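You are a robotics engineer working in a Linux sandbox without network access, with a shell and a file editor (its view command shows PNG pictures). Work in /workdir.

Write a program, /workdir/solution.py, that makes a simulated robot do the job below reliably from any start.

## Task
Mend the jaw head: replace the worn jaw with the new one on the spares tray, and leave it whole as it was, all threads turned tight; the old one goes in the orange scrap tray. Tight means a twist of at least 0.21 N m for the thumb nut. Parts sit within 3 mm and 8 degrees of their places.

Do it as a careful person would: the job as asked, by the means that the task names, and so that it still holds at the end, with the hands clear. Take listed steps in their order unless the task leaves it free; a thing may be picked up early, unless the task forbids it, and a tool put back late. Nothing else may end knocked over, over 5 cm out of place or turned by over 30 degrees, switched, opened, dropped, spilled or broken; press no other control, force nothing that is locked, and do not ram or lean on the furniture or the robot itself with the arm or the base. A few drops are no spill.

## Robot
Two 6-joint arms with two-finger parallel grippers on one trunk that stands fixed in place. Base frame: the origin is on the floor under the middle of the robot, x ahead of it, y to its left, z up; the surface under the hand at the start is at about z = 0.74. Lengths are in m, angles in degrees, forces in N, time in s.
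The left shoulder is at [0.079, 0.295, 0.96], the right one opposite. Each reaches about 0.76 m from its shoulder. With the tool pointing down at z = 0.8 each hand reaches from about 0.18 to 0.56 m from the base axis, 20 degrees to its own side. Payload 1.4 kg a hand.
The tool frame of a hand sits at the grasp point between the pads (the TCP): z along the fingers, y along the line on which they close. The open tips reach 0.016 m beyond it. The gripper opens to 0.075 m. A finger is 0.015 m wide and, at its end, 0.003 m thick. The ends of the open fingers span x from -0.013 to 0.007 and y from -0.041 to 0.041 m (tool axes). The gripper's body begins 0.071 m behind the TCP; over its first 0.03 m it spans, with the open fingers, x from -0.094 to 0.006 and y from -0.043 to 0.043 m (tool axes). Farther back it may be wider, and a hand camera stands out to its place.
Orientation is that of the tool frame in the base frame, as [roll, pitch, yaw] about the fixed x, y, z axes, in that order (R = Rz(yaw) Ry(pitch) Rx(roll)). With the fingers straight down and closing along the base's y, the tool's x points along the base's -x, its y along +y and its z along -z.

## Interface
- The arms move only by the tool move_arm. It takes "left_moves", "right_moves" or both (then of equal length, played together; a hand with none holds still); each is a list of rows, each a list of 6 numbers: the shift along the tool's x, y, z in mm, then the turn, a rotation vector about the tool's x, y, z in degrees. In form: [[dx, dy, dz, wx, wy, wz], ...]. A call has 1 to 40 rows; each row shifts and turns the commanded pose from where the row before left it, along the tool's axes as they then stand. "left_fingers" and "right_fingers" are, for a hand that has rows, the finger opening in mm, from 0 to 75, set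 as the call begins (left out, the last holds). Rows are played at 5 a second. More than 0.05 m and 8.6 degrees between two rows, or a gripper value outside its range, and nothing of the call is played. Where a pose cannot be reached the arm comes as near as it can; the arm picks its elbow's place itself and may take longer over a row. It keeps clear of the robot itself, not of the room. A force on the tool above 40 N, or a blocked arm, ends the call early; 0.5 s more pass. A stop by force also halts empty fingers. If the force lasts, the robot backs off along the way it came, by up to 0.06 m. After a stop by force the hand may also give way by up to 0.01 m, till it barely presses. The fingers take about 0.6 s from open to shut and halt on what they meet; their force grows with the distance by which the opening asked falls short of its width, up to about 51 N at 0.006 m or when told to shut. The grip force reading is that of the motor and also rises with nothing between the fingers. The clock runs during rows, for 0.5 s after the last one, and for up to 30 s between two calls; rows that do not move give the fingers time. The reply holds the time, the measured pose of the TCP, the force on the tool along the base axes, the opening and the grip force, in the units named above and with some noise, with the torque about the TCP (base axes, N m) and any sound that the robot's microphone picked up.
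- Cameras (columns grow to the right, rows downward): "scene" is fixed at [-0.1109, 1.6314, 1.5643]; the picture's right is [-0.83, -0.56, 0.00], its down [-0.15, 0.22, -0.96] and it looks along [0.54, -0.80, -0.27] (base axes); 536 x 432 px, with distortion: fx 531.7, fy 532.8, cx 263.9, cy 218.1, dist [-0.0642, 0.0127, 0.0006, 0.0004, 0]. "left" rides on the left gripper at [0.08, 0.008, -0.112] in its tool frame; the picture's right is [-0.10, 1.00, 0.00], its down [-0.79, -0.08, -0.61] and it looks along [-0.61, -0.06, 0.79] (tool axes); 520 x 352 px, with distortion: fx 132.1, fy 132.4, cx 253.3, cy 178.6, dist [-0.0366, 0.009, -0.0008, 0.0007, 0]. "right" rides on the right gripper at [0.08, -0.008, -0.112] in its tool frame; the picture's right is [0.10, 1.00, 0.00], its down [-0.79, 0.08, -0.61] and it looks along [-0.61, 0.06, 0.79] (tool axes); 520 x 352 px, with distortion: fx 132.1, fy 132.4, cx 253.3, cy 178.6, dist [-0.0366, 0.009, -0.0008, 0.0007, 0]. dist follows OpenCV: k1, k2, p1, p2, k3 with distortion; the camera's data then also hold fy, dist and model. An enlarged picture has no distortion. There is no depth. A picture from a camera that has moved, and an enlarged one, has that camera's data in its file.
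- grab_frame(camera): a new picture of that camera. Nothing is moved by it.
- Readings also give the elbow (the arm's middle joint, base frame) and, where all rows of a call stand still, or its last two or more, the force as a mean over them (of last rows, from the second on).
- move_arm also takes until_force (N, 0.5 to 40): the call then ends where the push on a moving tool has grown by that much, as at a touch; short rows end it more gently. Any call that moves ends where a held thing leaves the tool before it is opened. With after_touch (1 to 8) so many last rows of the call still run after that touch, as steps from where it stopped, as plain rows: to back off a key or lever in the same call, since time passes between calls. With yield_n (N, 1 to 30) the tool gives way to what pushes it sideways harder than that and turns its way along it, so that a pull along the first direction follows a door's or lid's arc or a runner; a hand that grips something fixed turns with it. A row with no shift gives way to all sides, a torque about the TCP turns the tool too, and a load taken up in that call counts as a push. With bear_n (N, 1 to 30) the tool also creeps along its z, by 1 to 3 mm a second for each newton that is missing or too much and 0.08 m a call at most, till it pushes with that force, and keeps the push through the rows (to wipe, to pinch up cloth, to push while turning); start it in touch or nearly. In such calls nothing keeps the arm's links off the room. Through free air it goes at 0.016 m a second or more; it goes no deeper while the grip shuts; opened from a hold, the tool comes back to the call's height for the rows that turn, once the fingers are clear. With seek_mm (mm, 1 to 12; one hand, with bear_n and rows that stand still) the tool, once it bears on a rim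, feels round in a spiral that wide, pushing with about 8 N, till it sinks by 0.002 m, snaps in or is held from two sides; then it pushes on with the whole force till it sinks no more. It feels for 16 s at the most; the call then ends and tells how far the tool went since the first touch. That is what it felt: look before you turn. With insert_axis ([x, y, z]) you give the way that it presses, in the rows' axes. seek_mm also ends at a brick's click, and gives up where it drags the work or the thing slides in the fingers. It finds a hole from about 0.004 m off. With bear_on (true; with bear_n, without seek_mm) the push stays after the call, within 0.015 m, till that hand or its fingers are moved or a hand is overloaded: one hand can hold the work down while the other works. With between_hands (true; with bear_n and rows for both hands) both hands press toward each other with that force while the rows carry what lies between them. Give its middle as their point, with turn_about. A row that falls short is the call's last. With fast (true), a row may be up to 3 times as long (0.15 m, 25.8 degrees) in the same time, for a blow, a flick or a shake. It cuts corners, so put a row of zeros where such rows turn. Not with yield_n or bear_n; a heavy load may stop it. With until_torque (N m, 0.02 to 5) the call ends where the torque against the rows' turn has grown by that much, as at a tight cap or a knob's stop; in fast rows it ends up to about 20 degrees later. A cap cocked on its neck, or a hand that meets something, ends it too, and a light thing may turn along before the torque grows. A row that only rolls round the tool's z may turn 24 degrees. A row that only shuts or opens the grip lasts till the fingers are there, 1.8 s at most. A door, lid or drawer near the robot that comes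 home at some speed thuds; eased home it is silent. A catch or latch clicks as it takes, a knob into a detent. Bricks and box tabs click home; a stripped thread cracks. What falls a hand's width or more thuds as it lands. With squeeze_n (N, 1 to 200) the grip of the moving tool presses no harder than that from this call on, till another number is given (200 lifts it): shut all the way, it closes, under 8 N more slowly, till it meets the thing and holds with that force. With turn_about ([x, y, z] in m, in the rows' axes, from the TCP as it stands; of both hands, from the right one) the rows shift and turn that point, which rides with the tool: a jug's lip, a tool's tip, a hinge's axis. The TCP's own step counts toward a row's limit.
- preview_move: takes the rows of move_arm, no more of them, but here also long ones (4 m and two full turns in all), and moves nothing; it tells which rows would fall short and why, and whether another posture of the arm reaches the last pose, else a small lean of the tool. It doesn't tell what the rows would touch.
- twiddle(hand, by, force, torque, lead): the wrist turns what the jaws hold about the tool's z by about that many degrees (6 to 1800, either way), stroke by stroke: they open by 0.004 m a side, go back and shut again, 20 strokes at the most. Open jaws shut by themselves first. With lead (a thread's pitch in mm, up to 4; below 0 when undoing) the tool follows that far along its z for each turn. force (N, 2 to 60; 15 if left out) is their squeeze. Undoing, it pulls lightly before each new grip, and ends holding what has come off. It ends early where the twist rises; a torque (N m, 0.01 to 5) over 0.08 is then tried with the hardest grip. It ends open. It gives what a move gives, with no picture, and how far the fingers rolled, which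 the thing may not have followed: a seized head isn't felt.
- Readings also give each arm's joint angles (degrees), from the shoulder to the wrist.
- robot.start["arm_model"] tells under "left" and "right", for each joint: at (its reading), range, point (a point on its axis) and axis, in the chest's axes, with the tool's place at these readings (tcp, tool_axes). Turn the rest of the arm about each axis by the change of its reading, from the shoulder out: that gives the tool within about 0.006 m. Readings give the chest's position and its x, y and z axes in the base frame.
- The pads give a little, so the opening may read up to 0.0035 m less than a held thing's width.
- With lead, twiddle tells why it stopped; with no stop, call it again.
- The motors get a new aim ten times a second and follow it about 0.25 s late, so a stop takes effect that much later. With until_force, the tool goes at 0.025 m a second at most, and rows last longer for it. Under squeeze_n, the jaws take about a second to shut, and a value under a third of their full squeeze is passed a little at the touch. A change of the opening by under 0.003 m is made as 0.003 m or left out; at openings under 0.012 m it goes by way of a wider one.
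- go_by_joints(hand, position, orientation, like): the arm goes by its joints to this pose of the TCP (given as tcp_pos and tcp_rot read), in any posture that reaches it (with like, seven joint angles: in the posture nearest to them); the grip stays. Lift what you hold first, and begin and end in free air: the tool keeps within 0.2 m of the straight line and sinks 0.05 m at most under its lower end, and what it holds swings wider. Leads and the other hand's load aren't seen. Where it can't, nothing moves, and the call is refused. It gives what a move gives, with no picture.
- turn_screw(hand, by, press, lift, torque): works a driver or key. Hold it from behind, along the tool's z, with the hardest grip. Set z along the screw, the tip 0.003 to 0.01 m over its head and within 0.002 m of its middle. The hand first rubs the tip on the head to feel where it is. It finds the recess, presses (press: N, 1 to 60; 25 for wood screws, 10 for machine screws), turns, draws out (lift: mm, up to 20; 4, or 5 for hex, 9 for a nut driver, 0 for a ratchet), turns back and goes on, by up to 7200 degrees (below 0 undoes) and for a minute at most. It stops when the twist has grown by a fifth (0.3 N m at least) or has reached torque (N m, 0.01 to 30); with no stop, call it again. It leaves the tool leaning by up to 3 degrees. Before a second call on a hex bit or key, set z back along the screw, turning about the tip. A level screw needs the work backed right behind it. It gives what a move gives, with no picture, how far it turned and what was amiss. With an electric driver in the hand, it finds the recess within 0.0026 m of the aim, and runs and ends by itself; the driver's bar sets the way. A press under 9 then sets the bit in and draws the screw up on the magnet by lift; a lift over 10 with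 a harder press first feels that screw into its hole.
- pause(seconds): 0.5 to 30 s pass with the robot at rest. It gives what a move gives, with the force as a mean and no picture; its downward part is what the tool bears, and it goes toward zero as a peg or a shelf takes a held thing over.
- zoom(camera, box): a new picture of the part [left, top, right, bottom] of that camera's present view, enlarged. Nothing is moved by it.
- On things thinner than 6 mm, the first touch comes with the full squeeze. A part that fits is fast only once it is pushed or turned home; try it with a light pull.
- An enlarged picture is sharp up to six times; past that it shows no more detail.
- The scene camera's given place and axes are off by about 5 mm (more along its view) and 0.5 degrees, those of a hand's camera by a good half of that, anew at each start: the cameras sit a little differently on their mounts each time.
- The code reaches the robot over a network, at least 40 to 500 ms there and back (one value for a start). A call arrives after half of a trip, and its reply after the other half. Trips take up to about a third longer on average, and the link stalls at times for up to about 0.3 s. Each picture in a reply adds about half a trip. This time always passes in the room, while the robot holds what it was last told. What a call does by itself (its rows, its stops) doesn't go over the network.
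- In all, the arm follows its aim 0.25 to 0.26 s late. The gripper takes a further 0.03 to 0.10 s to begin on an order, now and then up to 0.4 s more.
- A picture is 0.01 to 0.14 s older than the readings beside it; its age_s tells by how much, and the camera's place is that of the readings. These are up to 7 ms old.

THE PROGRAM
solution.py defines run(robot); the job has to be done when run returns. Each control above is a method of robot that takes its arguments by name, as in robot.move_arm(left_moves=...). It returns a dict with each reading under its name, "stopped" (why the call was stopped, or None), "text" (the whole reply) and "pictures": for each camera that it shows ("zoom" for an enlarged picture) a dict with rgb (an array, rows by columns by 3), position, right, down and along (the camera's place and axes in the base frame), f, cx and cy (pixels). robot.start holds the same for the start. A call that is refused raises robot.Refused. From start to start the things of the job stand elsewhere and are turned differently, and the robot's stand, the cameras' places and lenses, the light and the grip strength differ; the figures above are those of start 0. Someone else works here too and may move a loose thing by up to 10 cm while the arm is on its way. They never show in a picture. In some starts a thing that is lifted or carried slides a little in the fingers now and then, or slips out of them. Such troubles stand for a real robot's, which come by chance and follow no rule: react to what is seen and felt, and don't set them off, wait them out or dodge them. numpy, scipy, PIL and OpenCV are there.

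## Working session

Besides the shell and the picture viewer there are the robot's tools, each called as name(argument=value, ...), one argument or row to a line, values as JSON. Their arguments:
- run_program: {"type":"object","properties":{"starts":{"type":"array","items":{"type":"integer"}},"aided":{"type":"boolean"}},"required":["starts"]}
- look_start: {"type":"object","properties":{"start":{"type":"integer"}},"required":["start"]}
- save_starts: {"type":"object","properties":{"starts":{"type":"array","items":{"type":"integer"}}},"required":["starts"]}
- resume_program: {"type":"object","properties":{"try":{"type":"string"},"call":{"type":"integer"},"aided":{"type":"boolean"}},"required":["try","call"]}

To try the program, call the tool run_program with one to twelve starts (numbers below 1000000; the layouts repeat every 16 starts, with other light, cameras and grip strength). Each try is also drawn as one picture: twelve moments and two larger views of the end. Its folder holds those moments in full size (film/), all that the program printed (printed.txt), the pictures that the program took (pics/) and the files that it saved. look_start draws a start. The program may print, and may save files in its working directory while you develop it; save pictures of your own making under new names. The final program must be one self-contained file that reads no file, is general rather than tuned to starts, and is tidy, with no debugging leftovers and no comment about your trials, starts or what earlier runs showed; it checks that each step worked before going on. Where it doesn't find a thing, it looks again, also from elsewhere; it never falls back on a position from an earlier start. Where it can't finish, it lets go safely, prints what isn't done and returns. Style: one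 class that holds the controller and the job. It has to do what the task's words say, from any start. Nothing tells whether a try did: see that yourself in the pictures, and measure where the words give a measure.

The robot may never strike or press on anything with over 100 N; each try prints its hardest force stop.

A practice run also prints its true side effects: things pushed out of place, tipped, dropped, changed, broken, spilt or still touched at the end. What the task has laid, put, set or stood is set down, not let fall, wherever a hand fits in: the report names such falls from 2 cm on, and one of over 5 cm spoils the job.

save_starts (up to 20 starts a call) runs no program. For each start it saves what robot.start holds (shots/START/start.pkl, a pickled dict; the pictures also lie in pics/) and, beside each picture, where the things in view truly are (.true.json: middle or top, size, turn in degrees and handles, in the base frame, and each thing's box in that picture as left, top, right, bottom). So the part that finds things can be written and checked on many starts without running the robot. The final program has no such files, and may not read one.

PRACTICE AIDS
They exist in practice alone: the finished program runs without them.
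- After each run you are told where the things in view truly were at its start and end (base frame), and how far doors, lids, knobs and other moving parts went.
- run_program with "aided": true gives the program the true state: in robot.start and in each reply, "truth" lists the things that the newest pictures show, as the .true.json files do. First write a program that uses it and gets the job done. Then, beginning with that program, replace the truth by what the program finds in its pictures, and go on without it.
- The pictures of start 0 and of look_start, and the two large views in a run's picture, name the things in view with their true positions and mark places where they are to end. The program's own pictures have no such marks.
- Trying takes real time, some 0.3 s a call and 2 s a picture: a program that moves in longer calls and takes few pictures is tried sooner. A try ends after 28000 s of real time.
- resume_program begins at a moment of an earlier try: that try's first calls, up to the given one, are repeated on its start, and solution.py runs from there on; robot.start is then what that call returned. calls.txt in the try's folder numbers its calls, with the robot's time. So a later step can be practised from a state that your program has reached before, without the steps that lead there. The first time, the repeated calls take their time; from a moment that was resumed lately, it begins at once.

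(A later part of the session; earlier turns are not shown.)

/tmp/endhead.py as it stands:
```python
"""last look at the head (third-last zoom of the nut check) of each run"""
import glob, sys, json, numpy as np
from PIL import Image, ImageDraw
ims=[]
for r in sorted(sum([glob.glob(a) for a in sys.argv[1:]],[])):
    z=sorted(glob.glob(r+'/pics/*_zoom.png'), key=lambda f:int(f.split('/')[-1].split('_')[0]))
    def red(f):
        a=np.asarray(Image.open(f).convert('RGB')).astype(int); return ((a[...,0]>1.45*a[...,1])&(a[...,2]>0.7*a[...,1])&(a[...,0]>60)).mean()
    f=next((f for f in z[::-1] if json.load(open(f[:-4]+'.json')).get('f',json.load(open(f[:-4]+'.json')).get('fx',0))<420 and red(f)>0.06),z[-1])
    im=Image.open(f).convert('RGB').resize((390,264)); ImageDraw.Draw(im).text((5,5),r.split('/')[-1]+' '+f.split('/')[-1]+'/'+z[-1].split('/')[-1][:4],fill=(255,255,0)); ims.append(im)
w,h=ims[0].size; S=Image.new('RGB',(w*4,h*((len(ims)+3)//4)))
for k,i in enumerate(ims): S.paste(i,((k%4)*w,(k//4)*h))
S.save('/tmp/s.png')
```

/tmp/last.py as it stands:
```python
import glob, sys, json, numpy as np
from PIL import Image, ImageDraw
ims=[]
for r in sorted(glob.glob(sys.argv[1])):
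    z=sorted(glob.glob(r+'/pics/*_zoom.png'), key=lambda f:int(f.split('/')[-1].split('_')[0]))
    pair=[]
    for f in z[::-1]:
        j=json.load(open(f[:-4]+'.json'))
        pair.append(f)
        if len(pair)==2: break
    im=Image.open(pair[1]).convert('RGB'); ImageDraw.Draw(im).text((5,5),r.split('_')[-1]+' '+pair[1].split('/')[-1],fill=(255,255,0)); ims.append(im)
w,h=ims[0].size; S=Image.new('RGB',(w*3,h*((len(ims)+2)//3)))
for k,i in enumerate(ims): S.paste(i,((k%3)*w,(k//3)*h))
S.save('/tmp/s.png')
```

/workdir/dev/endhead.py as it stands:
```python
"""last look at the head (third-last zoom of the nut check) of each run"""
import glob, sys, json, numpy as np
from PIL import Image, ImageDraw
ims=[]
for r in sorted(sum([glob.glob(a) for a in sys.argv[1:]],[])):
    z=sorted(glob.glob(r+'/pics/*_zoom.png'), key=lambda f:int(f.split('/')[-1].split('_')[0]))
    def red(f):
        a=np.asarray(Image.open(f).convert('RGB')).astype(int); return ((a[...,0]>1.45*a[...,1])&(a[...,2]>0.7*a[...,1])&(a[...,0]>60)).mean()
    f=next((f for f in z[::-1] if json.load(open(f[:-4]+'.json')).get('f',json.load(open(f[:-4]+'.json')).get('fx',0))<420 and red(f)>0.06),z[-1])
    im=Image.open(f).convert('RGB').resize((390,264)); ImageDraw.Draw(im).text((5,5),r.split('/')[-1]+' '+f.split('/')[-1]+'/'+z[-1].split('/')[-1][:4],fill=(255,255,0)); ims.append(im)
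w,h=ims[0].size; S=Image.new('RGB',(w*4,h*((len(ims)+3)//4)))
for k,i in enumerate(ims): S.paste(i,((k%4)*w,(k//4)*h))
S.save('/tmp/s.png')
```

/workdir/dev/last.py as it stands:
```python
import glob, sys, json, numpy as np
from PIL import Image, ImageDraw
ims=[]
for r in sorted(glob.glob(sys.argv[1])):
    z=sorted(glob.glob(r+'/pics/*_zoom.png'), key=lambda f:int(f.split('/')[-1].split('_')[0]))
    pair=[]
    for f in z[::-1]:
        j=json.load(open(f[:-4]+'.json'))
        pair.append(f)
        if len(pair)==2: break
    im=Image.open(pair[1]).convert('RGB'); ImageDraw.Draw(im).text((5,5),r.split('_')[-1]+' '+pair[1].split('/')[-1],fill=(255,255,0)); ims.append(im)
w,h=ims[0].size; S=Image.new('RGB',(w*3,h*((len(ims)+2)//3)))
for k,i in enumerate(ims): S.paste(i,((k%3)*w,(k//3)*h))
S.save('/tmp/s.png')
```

run_program(
  starts=[1028,1029,1030,1031,1032,1033,1034,1035,1036,1037,1038,1039],
)

```text
start 1028: the program ran to its end; ended at 1788 s after 716 calls; force stops 0; side effects: none; picture: runs/041_start1028/film.png
truly, at the start (base frame, m): jaw middle [0.504, 0.251, 0.781], turned 135.0 degrees; jaw middle [0.477, -0.076, 0.765], turned -21.0 degrees; cam ring middle [0.508, 0.23, 0.812], turned -90.0 degrees; funnel bridge middle [0.525, 0.23, 0.82], turned -90.0 degrees; thumb nut middle [0.525, 0.3, 0.82], turned -90.0 degrees; thumb nut middle [0.525, 0.16, 0.82], turned -90.0 degrees; worn jaw middle [0.504, 0.209, 0.781], turned -135.0 degrees; orange scrap tray top [0.64, -0.07, 0.744], turned -90.0 degrees; spares tray middle [0.481, -0.077, 0.748], turned -111.0 degrees; scrap tray middle [0.64, -0.07, 0.755], turned -90.0 degrees
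truly, at the end (base frame, m): jaw middle [0.546, 0.208, 0.781], turned -45.0 degrees; jaw middle [0.504, 0.251, 0.781], turned 135.0 degrees; jaw middle [0.505, 0.209, 0.781], turned -135.0 degrees; cam ring middle [0.509, 0.229, 0.812], turned -90.0 degrees; funnel bridge middle [0.526, 0.229, 0.82], turned -90.0 degrees; thumb nut middle [0.525, 0.3, 0.82], turned 4.0 degrees; thumb nut middle [0.525, 0.16, 0.82], turned 111.0 degrees; worn jaw middle [0.645, -0.075, 0.765], turned -158.0 degrees; orange scrap tray top [0.64, -0.07, 0.744], turned -90.0 degrees; spares tray middle [0.481, -0.077, 0.748], turned -111.0 degrees
The right thumb nut is tight at 0.37 N m.
The left thumb nut is tight at 0.43 N m.
The right thumb nut is tight at 0.35 N m.
The jaw head is mended.

start 1029: the program ran to its end; ended at 2209 s after 802 calls; force stops 0; side effects: none; picture: runs/041_start1029/film.png
truly, at the start (base frame, m): jaw middle [0.504, 0.151, 0.781], turned 135.0 degrees; jaw middle [0.483, -0.087, 0.765], turned 15.0 degrees; cam ring middle [0.508, 0.13, 0.812], turned -90.0 degrees; funnel bridge middle [0.525, 0.13, 0.82], turned -90.0 degrees; thumb nut middle [0.525, 0.2, 0.82], turned -90.0 degrees; thumb nut middle [0.525, 0.06, 0.82], turned -90.0 degrees; worn jaw middle [0.504, 0.109, 0.781], turned -135.0 degrees; orange scrap tray top [0.64, -0.17, 0.744], turned -90.0 degrees; spares tray middle [0.487, -0.086, 0.748], turned -75.0 degrees
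truly, at the end (base frame, m): jaw middle [0.546, 0.109, 0.781], turned -45.0 degrees; jaw middle [0.504, 0.151, 0.781], turned 135.0 degrees; jaw middle [0.504, 0.109, 0.781], turned -136.0 degrees; cam ring middle [0.509, 0.13, 0.812], turned -90.0 degrees; funnel bridge middle [0.526, 0.129, 0.82], turned -90.0 degrees; thumb nut middle [0.525, 0.2, 0.82], turned -51.0 degrees; thumb nut middle [0.525, 0.06, 0.82], turned -2.0 degrees; worn jaw middle [0.633, -0.172, 0.765], turned -167.0 degrees; orange scrap tray top [0.64, -0.17, 0.744], turned -90.0 degrees; spares tray middle [0.487, -0.086, 0.748], turned -75.0 degrees
The right thumb nut is tight at 0.41 N m.
The left thumb nut is tight at 0.36 N m.
The right thumb nut is tight at 0.42 N m.
The jaw head is mended.

start 1030: the program ran to its end; ended at 1969 s after 781 calls; force stops 0; side effects: none; picture: runs/041_start1030/film.png
truly, at the start (base frame, m): jaw middle [0.504, 0.151, 0.781], turned 135.0 degrees; jaw middle [0.394, -0.192, 0.765], turned 19.0 degrees; cam ring middle [0.508, 0.13, 0.812], turned -90.0 degrees; funnel bridge middle [0.525, 0.13, 0.82], turned -90.0 degrees; thumb nut middle [0.525, 0.2, 0.82], turned -90.0 degrees; thumb nut middle [0.525, 0.06, 0.82], turned -90.0 degrees; orange scrap tray top [0.64, -0.17, 0.744], turned -90.0 degrees; spares tray middle [0.397, -0.191, 0.748], turned -71.0 degrees
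truly, at the end (base frame, m): jaw middle [0.546, 0.108, 0.781], turned -45.0 degrees; jaw middle [0.546, 0.151, 0.781], turned 45.0 degrees; jaw middle [0.504, 0.151, 0.781], turned 135.0 degrees; jaw middle [0.504, 0.108, 0.781], turned -136.0 degrees; cam ring middle [0.508, 0.129, 0.812], turned -90.0 degrees; funnel bridge middle [0.526, 0.129, 0.82], turned -90.0 degrees; thumb nut middle [0.525, 0.2, 0.82], turned 10.0 degrees; thumb nut middle [0.525, 0.06, 0.82], turned 84.0 degrees; worn jaw middle [0.642, -0.168, 0.765], turned -166.0 degrees; orange scrap tray top [0.64, -0.17, 0.744], turned -90.0 degrees; spares tray middle [0.397, -0.191, 0.748], turned -71.0 degrees
Trying to put the cam ring back: the cam ring is not where it was.
The right thumb nut is tight at 0.40 N m.
The left thumb nut is tight at 0.40 N m.
The right thumb nut is tight at 0.38 N m.
The jaw head is mended.

start 1031: the program ran to its end; ended at 1868 s after 758 calls; force stops 0; side effects: none; picture: runs/041_start1031/film.png
truly, at the start (base frame, m): jaw middle [0.504, 0.201, 0.781], turned 135.0 degrees; jaw middle [0.462, -0.107, 0.765], turned 16.0 degrees; cam ring middle [0.508, 0.18, 0.812], turned -90.0 degrees; funnel bridge middle [0.525, 0.18, 0.82], turned -90.0 degrees; thumb nut middle [0.525, 0.25, 0.82], turned -90.0 degrees; thumb nut middle [0.525, 0.11, 0.82], turned -90.0 degrees; worn jaw middle [0.504, 0.159, 0.781], turned -135.0 degrees; orange scrap tray top [0.64, -0.12, 0.744], turned -90.0 degrees; spares tray middle [0.465, -0.106, 0.748], turned -74.0 degrees; scrap tray middle [0.64, -0.12, 0.755], turned -90.0 degrees
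truly, at the end (base frame, m): jaw middle [0.546, 0.158, 0.781], turned -45.0 degrees; jaw middle [0.504, 0.201, 0.781], turned 135.0 degrees; jaw middle [0.504, 0.159, 0.781], turned -136.0 degrees; cam ring middle [0.508, 0.179, 0.812], turned -90.0 degrees; funnel bridge middle [0.526, 0.179, 0.82], turned -90.0 degrees; thumb nut middle [0.525, 0.25, 0.82], turned -4.0 degrees; thumb nut middle [0.525, 0.11, 0.82], turned 78.0 degrees; worn jaw middle [0.643, -0.12, 0.765], turned -163.0 degrees; orange scrap tray top [0.64, -0.12, 0.744], turned -90.0 degrees; spares tray middle [0.465, -0.106, 0.748], turned -74.0 degrees
The right thumb nut is tight at 0.34 N m.
The left thumb nut is tight at 0.34 N m.
The right thumb nut is tight at 0.38 N m.
The jaw head is mended.

start 1032: the program ran to its end; ended at 1901 s after 798 calls; force stops 0; side effects: none; picture: runs/041_start1032/film.png
truly, at the start (base frame, m): jaw middle [0.504, 0.151, 0.781], turned 135.0 degrees; jaw middle [0.493, -0.149, 0.765], turned -10.0 degrees; cam ring middle [0.508, 0.13, 0.812], turned -90.0 degrees; funnel bridge middle [0.525, 0.13, 0.82], turned -90.0 degrees; thumb nut middle [0.525, 0.2, 0.82], turned -90.0 degrees; thumb nut middle [0.525, 0.06, 0.82], turned -90.0 degrees; orange scrap tray top [0.64, -0.17, 0.744], turned -90.0 degrees; spares tray middle [0.497, -0.149, 0.748], turned -100.0 degrees
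truly, at the end (base frame, m): jaw middle [0.546, 0.109, 0.781], turned -45.0 degrees; jaw middle [0.547, 0.151, 0.781], turned 45.0 degrees; jaw middle [0.504, 0.151, 0.781], turned 135.0 degrees; jaw middle [0.504, 0.108, 0.781], turned -135.0 degrees; cam ring middle [0.509, 0.129, 0.812], turned -90.0 degrees; funnel bridge middle [0.526, 0.129, 0.82], turned -90.0 degrees; thumb nut middle [0.525, 0.2, 0.82], turned -56.0 degrees; thumb nut middle [0.525, 0.06, 0.82], turned -17.0 degrees; worn jaw middle [0.639, -0.173, 0.765], turned -168.0 degrees; orange scrap tray top [0.64, -0.17, 0.744], turned -90.0 degrees; spares tray middle [0.497, -0.149, 0.748], turned -100.0 degrees
Trying to put the new jaw in: the new jaw slipped out of the fingers.
The right thumb nut is tight at 0.34 N m.
The left thumb nut is tight at 0.46 N m.
The right thumb nut is tight at 0.36 N m.
The jaw head is mended.

start 1033: the program ran to its end; ended at 2637 s after 970 calls; force stops 0; side effects: none; picture: runs/041_start1033/film.png
truly, at the start (base frame, m): jaw middle [0.504, 0.151, 0.781], turned 135.0 degrees; jaw middle [0.452, -0.198, 0.765], turned -30.0 degrees; cam ring middle [0.508, 0.13, 0.812], turned -90.0 degrees; funnel bridge middle [0.525, 0.13, 0.82], turned -90.0 degrees; thumb nut middle [0.525, 0.2, 0.82], turned -90.0 degrees; thumb nut middle [0.525, 0.06, 0.82], turned -90.0 degrees; orange scrap tray top [0.64, -0.17, 0.744], turned -90.0 degrees; spares tray middle [0.455, -0.2, 0.748], turned -120.0 degrees
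truly, at the end (base frame, m): jaw middle [0.546, 0.109, 0.781], turned -45.0 degrees; jaw middle [0.504, 0.151, 0.781], turned 135.0 degrees; jaw middle [0.504, 0.109, 0.781], turned -136.0 degrees; cam ring middle [0.508, 0.13, 0.812], turned -89.0 degrees; funnel bridge middle [0.525, 0.129, 0.82], turned -90.0 degrees; thumb nut middle [0.525, 0.2, 0.82], turned -164.0 degrees; thumb nut middle [0.525, 0.06, 0.82], turned -155.0 degrees; worn jaw middle [0.637, -0.168, 0.765], turned -166.0 degrees; orange scrap tray top [0.64, -0.17, 0.744], turned -90.0 degrees; spares tray middle [0.455, -0.2, 0.748], turned -120.0 degrees
Trying to take the right thumb nut off: the right thumb nut slipped out of the fingers.
Trying to take the left thumb nut off: the left thumb nut slipped out of the fingers.
The right thumb nut is tight at 0.41 N m.
Trying to screw the left thumb nut on: the left thumb nut slipped out of the fingers.
The left thumb nut is tight at 0.36 N m.
The right thumb nut is tight at 0.38 N m.
The jaw head is mended.

start 1034: the program ran to its end; ended at 1882 s after 780 calls; force stops 0; side effects: none; picture: runs/041_start1034/film.png
truly, at the start (base frame, m): jaw middle [0.504, 0.151, 0.781], turned 135.0 degrees; jaw middle [0.444, -0.112, 0.765], turned -5.0 degrees; cam ring middle [0.508, 0.13, 0.812], turned -90.0 degrees; funnel bridge middle [0.525, 0.13, 0.82], turned -90.0 degrees; thumb nut middle [0.525, 0.2, 0.82], turned -90.0 degrees; thumb nut middle [0.525, 0.06, 0.82], turned -90.0 degrees; worn jaw middle [0.504, 0.109, 0.781], turned -135.0 degrees; orange scrap tray top [0.64, -0.17, 0.744], turned -90.0 degrees; spares tray middle [0.448, -0.112, 0.748], turned -95.0 degrees
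truly, at the end (base frame, m): jaw middle [0.546, 0.109, 0.781], turned -45.0 degrees; jaw middle [0.504, 0.151, 0.781], turned 135.0 degrees; jaw middle [0.504, 0.109, 0.781], turned -136.0 degrees; cam ring middle [0.509, 0.13, 0.812], turned -90.0 degrees; funnel bridge middle [0.525, 0.129, 0.82], turned -90.0 degrees; thumb nut middle [0.525, 0.2, 0.82], turned -42.0 degrees; thumb nut middle [0.525, 0.06, 0.82], turned -1.0 degrees; worn jaw middle [0.641, -0.167, 0.765], turned -166.0 degrees; orange scrap tray top [0.64, -0.17, 0.744], turned -90.0 degrees; spares tray middle [0.448, -0.112, 0.748], turned -95.0 degrees
The right thumb nut is tight at 0.34 N m.
The left thumb nut is tight at 0.41 N m.
The right thumb nut is tight at 0.40 N m.
The jaw head is mended.

start 1035: the program ran to its end; ended at 2039 s after 781 calls; force stops 0; side effects: none; picture: runs/041_start1035/film.png
truly, at the start (base frame, m): jaw middle [0.504, 0.201, 0.781], turned 135.0 degrees; jaw middle [0.491, -0.105, 0.765], turned 1.0 degrees; cam ring middle [0.508, 0.18, 0.812], turned -90.0 degrees; funnel bridge middle [0.525, 0.18, 0.82], turned -90.0 degrees; thumb nut middle [0.525, 0.25, 0.82], turned -90.0 degrees; worn jaw middle [0.504, 0.159, 0.781], turned -135.0 degrees; orange scrap tray top [0.64, -0.12, 0.744], turned -90.0 degrees; spares tray middle [0.495, -0.105, 0.748], turned -89.0 degrees
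truly, at the end (base frame, m): jaw middle [0.546, 0.159, 0.781], turned -45.0 degrees; jaw middle [0.504, 0.201, 0.781], turned 135.0 degrees; jaw middle [0.504, 0.159, 0.781], turned -135.0 degrees; cam ring middle [0.508, 0.18, 0.812], turned -90.0 degrees; funnel bridge middle [0.526, 0.18, 0.82], turned -90.0 degrees; thumb nut middle [0.525, 0.25, 0.82], turned -44.0 degrees; thumb nut middle [0.525, 0.11, 0.82], turned 78.0 degrees; worn jaw middle [0.641, -0.119, 0.765], turned -161.0 degrees; orange scrap tray top [0.64, -0.12, 0.744], turned -90.0 degrees; spares tray middle [0.495, -0.105, 0.748], turned -89.0 degrees
The right thumb nut is tight at 0.36 N m.
The left thumb nut is tight at 0.40 N m.
The right thumb nut is tight at 0.36 N m.
The jaw head is mended.

start 1036: the program ran to its end; ended at 2067 s after 770 calls; force stops 0; side effects: none; picture: runs/041_start1036/film.png
truly, at the start (base frame, m): jaw middle [0.413, -0.185, 0.765], turned 10.0 degrees; cam ring middle [0.508, 0.13, 0.812], turned -90.0 degrees; funnel bridge middle [0.525, 0.13, 0.82], turned -90.0 degrees; thumb nut middle [0.525, 0.2, 0.82], turned -90.0 degrees; thumb nut middle [0.525, 0.06, 0.82], turned -90.0 degrees; worn jaw middle [0.504, 0.109, 0.781], turned -135.0 degrees; orange scrap tray top [0.64, -0.17, 0.744], turned -90.0 degrees; spares tray middle [0.417, -0.184, 0.748], turned -80.0 degrees
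truly, at the end (base frame, m): jaw middle [0.546, 0.109, 0.781], turned -45.0 degrees; jaw middle [0.504, 0.151, 0.781], turned 135.0 degrees; jaw middle [0.504, 0.109, 0.781], turned -135.0 degrees; cam ring middle [0.509, 0.13, 0.812], turned -90.0 degrees; funnel bridge middle [0.526, 0.129, 0.82], turned -90.0 degrees; thumb nut middle [0.525, 0.2, 0.82], turned 9.0 degrees; thumb nut middle [0.525, 0.06, 0.82], turned 74.0 degrees; worn jaw middle [0.638, -0.169, 0.765], turned -165.0 degrees; orange scrap tray top [0.64, -0.17, 0.744], turned -90.0 degrees; spares tray middle [0.417, -0.184, 0.748], turned -80.0 degrees
The right thumb nut is tight at 0.35 N m.
The left thumb nut is tight at 0.41 N m.
The right thumb nut is tight at 0.39 N m.
The jaw head is mended.

start 1037: the program ran to its end; ended at 1965 s after 782 calls; force stops 0; side effects: none; picture: runs/041_start1037/film.png
truly, at the start (base frame, m): jaw middle [0.504, 0.151, 0.781], turned 135.0 degrees; jaw middle [0.448, -0.175, 0.765], turned -2.0 degrees; cam ring middle [0.508, 0.13, 0.812], turned -90.0 degrees; funnel bridge middle [0.525, 0.13, 0.82], turned -90.0 degrees; thumb nut middle [0.525, 0.2, 0.82], turned -90.0 degrees; thumb nut middle [0.525, 0.06, 0.82], turned -90.0 degrees; worn jaw middle [0.504, 0.109, 0.781], turned -135.0 degrees; orange scrap tray top [0.64, -0.17, 0.744], turned -90.0 degrees; spares tray middle [0.452, -0.175, 0.748], turned -92.0 degrees
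truly, at the end (base frame, m): jaw middle [0.546, 0.109, 0.781], turned -45.0 degrees; jaw middle [0.546, 0.151, 0.781], turned 45.0 degrees; jaw middle [0.504, 0.151, 0.781], turned 135.0 degrees; jaw middle [0.504, 0.108, 0.781], turned -136.0 degrees; cam ring middle [0.508, 0.13, 0.812], turned -90.0 degrees; funnel bridge middle [0.526, 0.129, 0.82], turned -90.0 degrees; thumb nut middle [0.525, 0.2, 0.82], turned 7.0 degrees; thumb nut middle [0.525, 0.06, 0.82], turned 73.0 degrees; worn jaw middle [0.641, -0.172, 0.765], turned -167.0 degrees; orange scrap tray top [0.64, -0.17, 0.744], turned -90.0 degrees; spares tray middle [0.452, -0.175, 0.748], turned -92.0 degrees
Trying to put the cam ring back: the cam ring is not where it was.
The right thumb nut is tight at 0.43 N m.
The left thumb nut is tight at 0.35 N m.
The right thumb nut is tight at 0.41 N m.
The jaw head is mended.

start 1038: the program ran to its end; ended at 2291 s after 882 calls; force stops 0; side effects: none; picture: runs/041_start1038/film.png
truly, at the start (base frame, m): jaw middle [0.504, 0.151, 0.781], turned 135.0 degrees; jaw middle [0.463, -0.069, 0.765], turned -5.0 degrees; cam ring middle [0.508, 0.13, 0.812], turned -90.0 degrees; funnel bridge middle [0.525, 0.13, 0.82], turned -90.0 degrees; thumb nut middle [0.525, 0.2, 0.82], turned -90.0 degrees; thumb nut middle [0.525, 0.06, 0.82], turned -90.0 degrees; worn jaw middle [0.504, 0.109, 0.781], turned -135.0 degrees; orange scrap tray top [0.64, -0.17, 0.744], turned -90.0 degrees; spares tray middle [0.467, -0.069, 0.748], turned -95.0 degrees
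truly, at the end (base frame, m): jaw middle [0.546, 0.109, 0.781], turned -45.0 degrees; jaw middle [0.504, 0.151, 0.781], turned 135.0 degrees; jaw middle [0.504, 0.109, 0.781], turned -135.0 degrees; cam ring middle [0.509, 0.13, 0.812], turned -90.0 degrees; funnel bridge middle [0.526, 0.129, 0.82], turned -90.0 degrees; thumb nut middle [0.525, 0.2, 0.82], turned -53.0 degrees; thumb nut middle [0.525, 0.06, 0.82], turned -12.0 degrees; worn jaw middle [0.644, -0.173, 0.765], turned -167.0 degrees; orange scrap tray top [0.64, -0.17, 0.744], turned -90.0 degrees; spares tray middle [0.479, -0.087, 0.748], turned -100.0 degrees
Trying to put the new jaw in: the new jaw slipped out of the fingers.
Trying to put the new jaw in: the new jaw does not come to stand there.
Trying to screw the right thumb nut on: the right thumb nut is not where it was.
The right thumb nut is tight at 0.47 N m.
The left thumb nut is tight at 0.41 N m.
The right thumb nut is tight at 0.36 N m.
The jaw head is mended.

start 1039: the program ran to its end; ended at 2080 s after 845 calls; force stops 0; side effects: none; picture: runs/041_start1039/film.png
truly, at the start (base frame, m): jaw middle [0.504, 0.151, 0.781], turned 135.0 degrees; jaw middle [0.435, -0.189, 0.765], turned 38.0 degrees; cam ring middle [0.508, 0.13, 0.812], turned -90.0 degrees; funnel bridge middle [0.525, 0.13, 0.82], turned -90.0 degrees; thumb nut middle [0.525, 0.2, 0.82], turned -90.0 degrees; thumb nut middle [0.525, 0.06, 0.82], turned -90.0 degrees; orange scrap tray top [0.64, -0.17, 0.744], turned -90.0 degrees; spares tray middle [0.438, -0.187, 0.748], turned -52.0 degrees
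truly, at the end (base frame, m): jaw middle [0.546, 0.109, 0.781], turned -45.0 degrees; jaw middle [0.504, 0.151, 0.781], turned 135.0 degrees; jaw middle [0.504, 0.109, 0.781], turned -136.0 degrees; cam ring middle [0.508, 0.13, 0.812], turned -90.0 degrees; funnel bridge middle [0.526, 0.129, 0.82], turned -90.0 degrees; thumb nut middle [0.525, 0.2, 0.82], turned 14.0 degrees; thumb nut middle [0.525, 0.06, 0.82], turned -97.0 degrees; worn jaw middle [0.64, -0.17, 0.765], turned -167.0 degrees; orange scrap tray top [0.64, -0.17, 0.744], turned -90.0 degrees; spares tray middle [0.438, -0.187, 0.748], turned -52.0 degrees
Trying to take the right thumb nut off: the right thumb nut slipped out of the fingers.
Trying to take the cam ring off: the cam ring does not come to stand there.
Trying to put the cam ring back: the cam ring is not where it was.
Trying to put the funnel bridge back: the funnel bridge slipped out of the fingers.
The right thumb nut is tight at 0.38 N m.
The left thumb nut is tight at 0.36 N m.
The right thumb nut is tight at 0.34 N m.
The jaw head is mended.
```

```bash
cd /workdir
cmp solution.py dev/solution_041.py && echo same; python3 dev/endhead.py 'runs/041_start*'; cp /tmp/s.png /tmp/a.png; python3 dev/last.py 'runs/041_start*'
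```

```text
same
```

View /tmp/a.png

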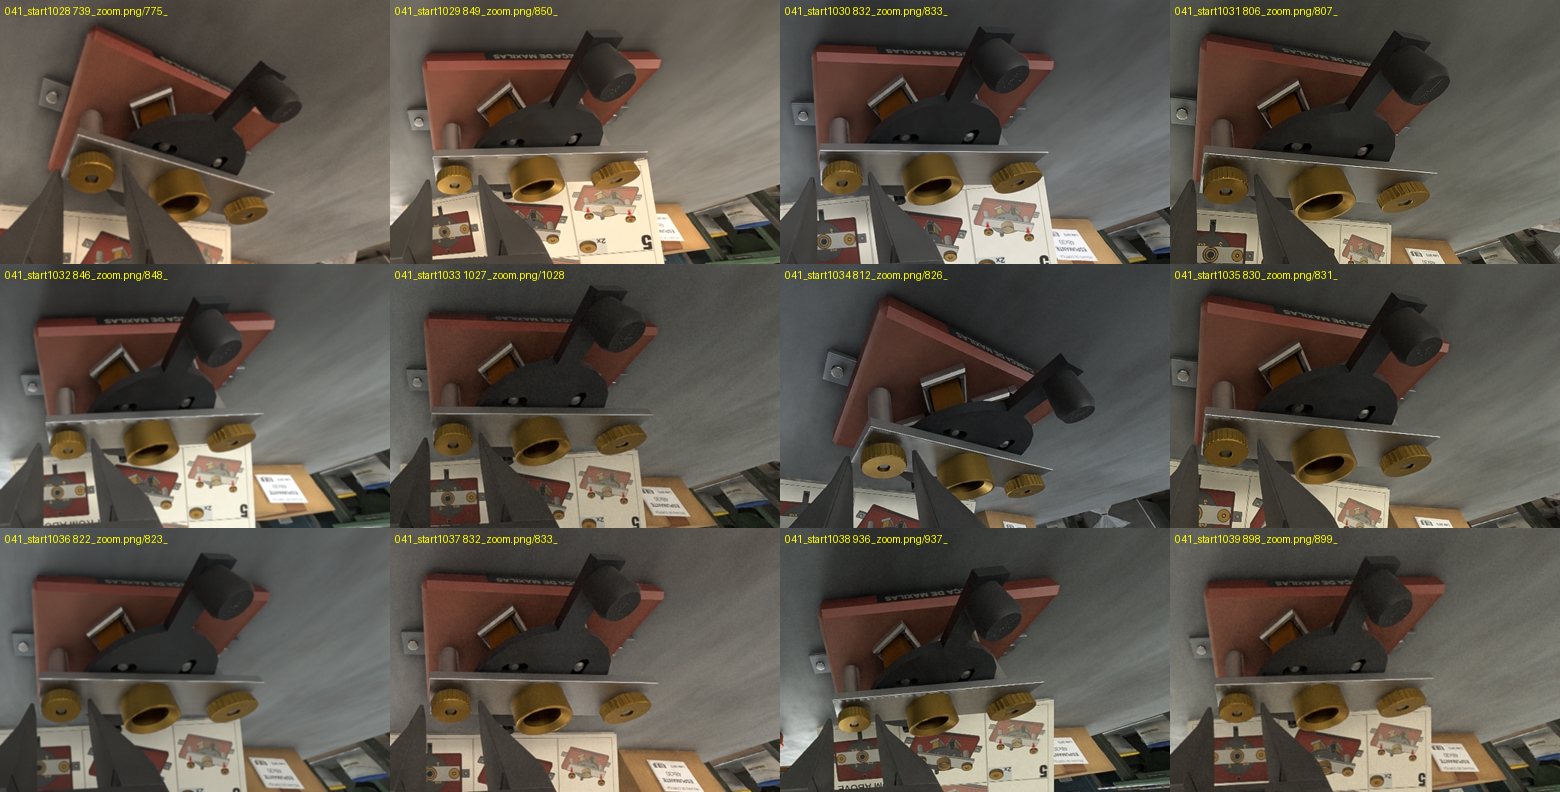

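View /workdir/runs/041_start1038/film.png

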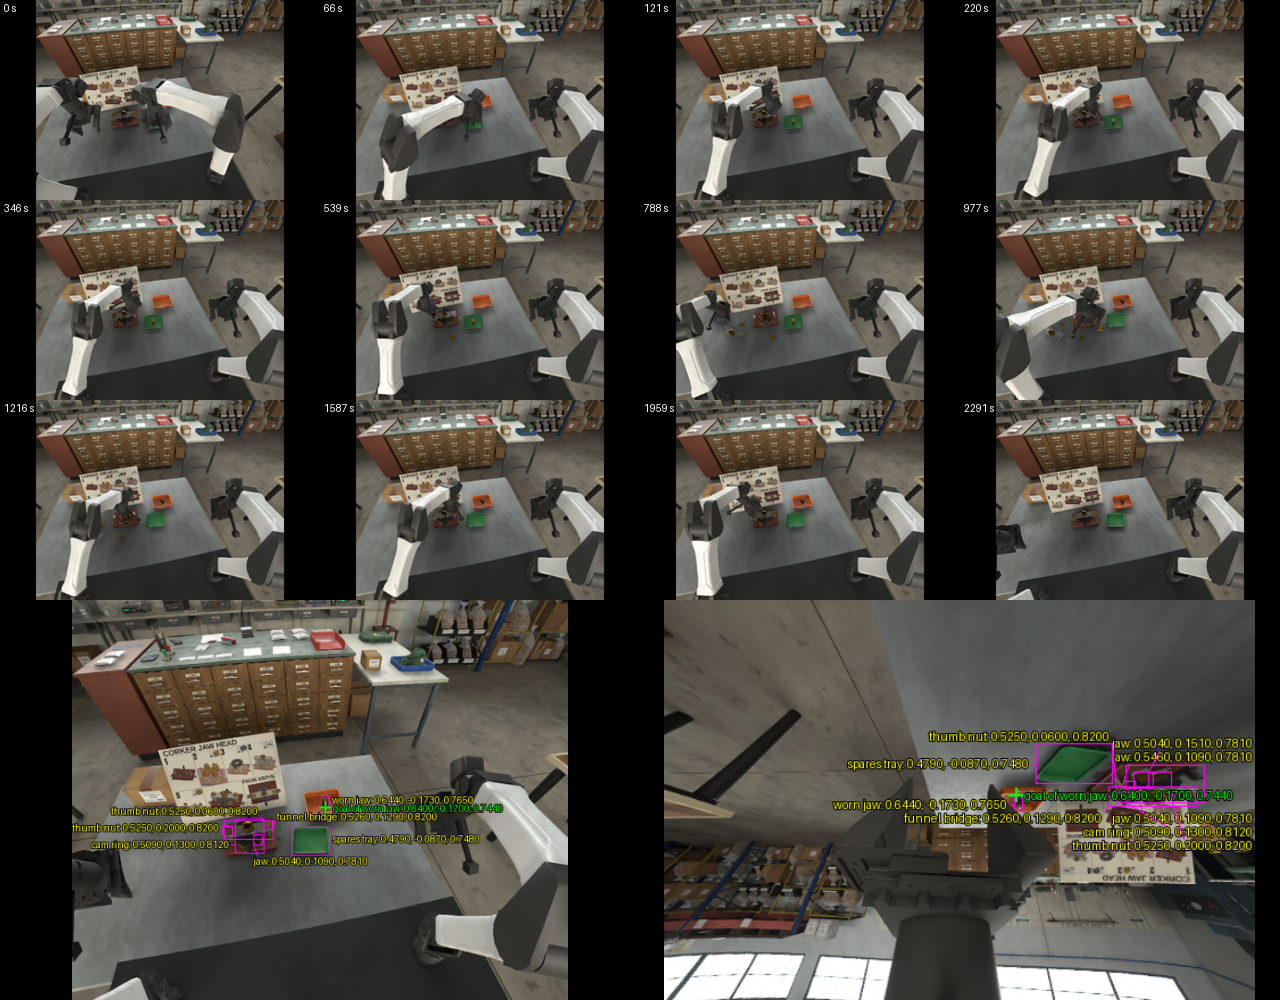

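```bash
cd /workdir && cmp solution.py dev/solution_041.py && echo same && wc -l solution.py && python3 -m py_compile solution.py && ls runs | tail -15 && grep -n "open(\|pickle\|truth\|imwrite\|\.save(" solution.py | head; df -h /workdir | tail -1; cat dev/endhead.py
```

```text
same
2025 solution.py
040_start2045
040_start2046
040_start2047
041_start1028
041_start1029
041_start1030
041_start1031
041_start1032
041_start1033
041_start1034
041_start1035
041_start1036
041_start1037
041_start1038
041_start1039
/dev/vda        252G   17G   65G  21% /
"""last look at the head (third-last zoom of the nut check) of each run"""
import glob, sys, json, numpy as np
from PIL import Image, ImageDraw
ims=[]
for r in sorted(sum([glob.glob(a) for a in sys.argv[1:]],[])):
    z=sorted(glob.glob(r+'/pics/*_zoom.png'), key=lambda f:int(f.split('/')[-1].split('_')[0]))
    def red(f):
        a=np.asarray(Image.open(f).convert('RGB')).astype(int); return ((a[...,0]>1.45*a[...,1])&(a[...,2]>0.7*a[...,1])&(a[...,0]>60)).mean()
    f=next((f for f in z[::-1] if json.load(open(f[:-4]+'.json')).get('f',json.load(open(f[:-4]+'.json')).get('fx',0))<420 and red(f)>0.06),z[-1])
    im=Image.open(f).convert('RGB').resize((390,264)); ImageDraw.Draw(im).text((5,5),r.split('/')[-1]+' '+f.split('/')[-1]+'/'+z[-1].split('/')[-1][:4],fill=(255,255,0)); ims.append(im)
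w,h=ims[0].size; S=Image.new('RGB',(w*4,h*((len(ims)+3)//4)))
for k,i in enumerate(ims): S.paste(i,((k%4)*w,(k//4)*h))
S.save('/tmp/s.png')
```

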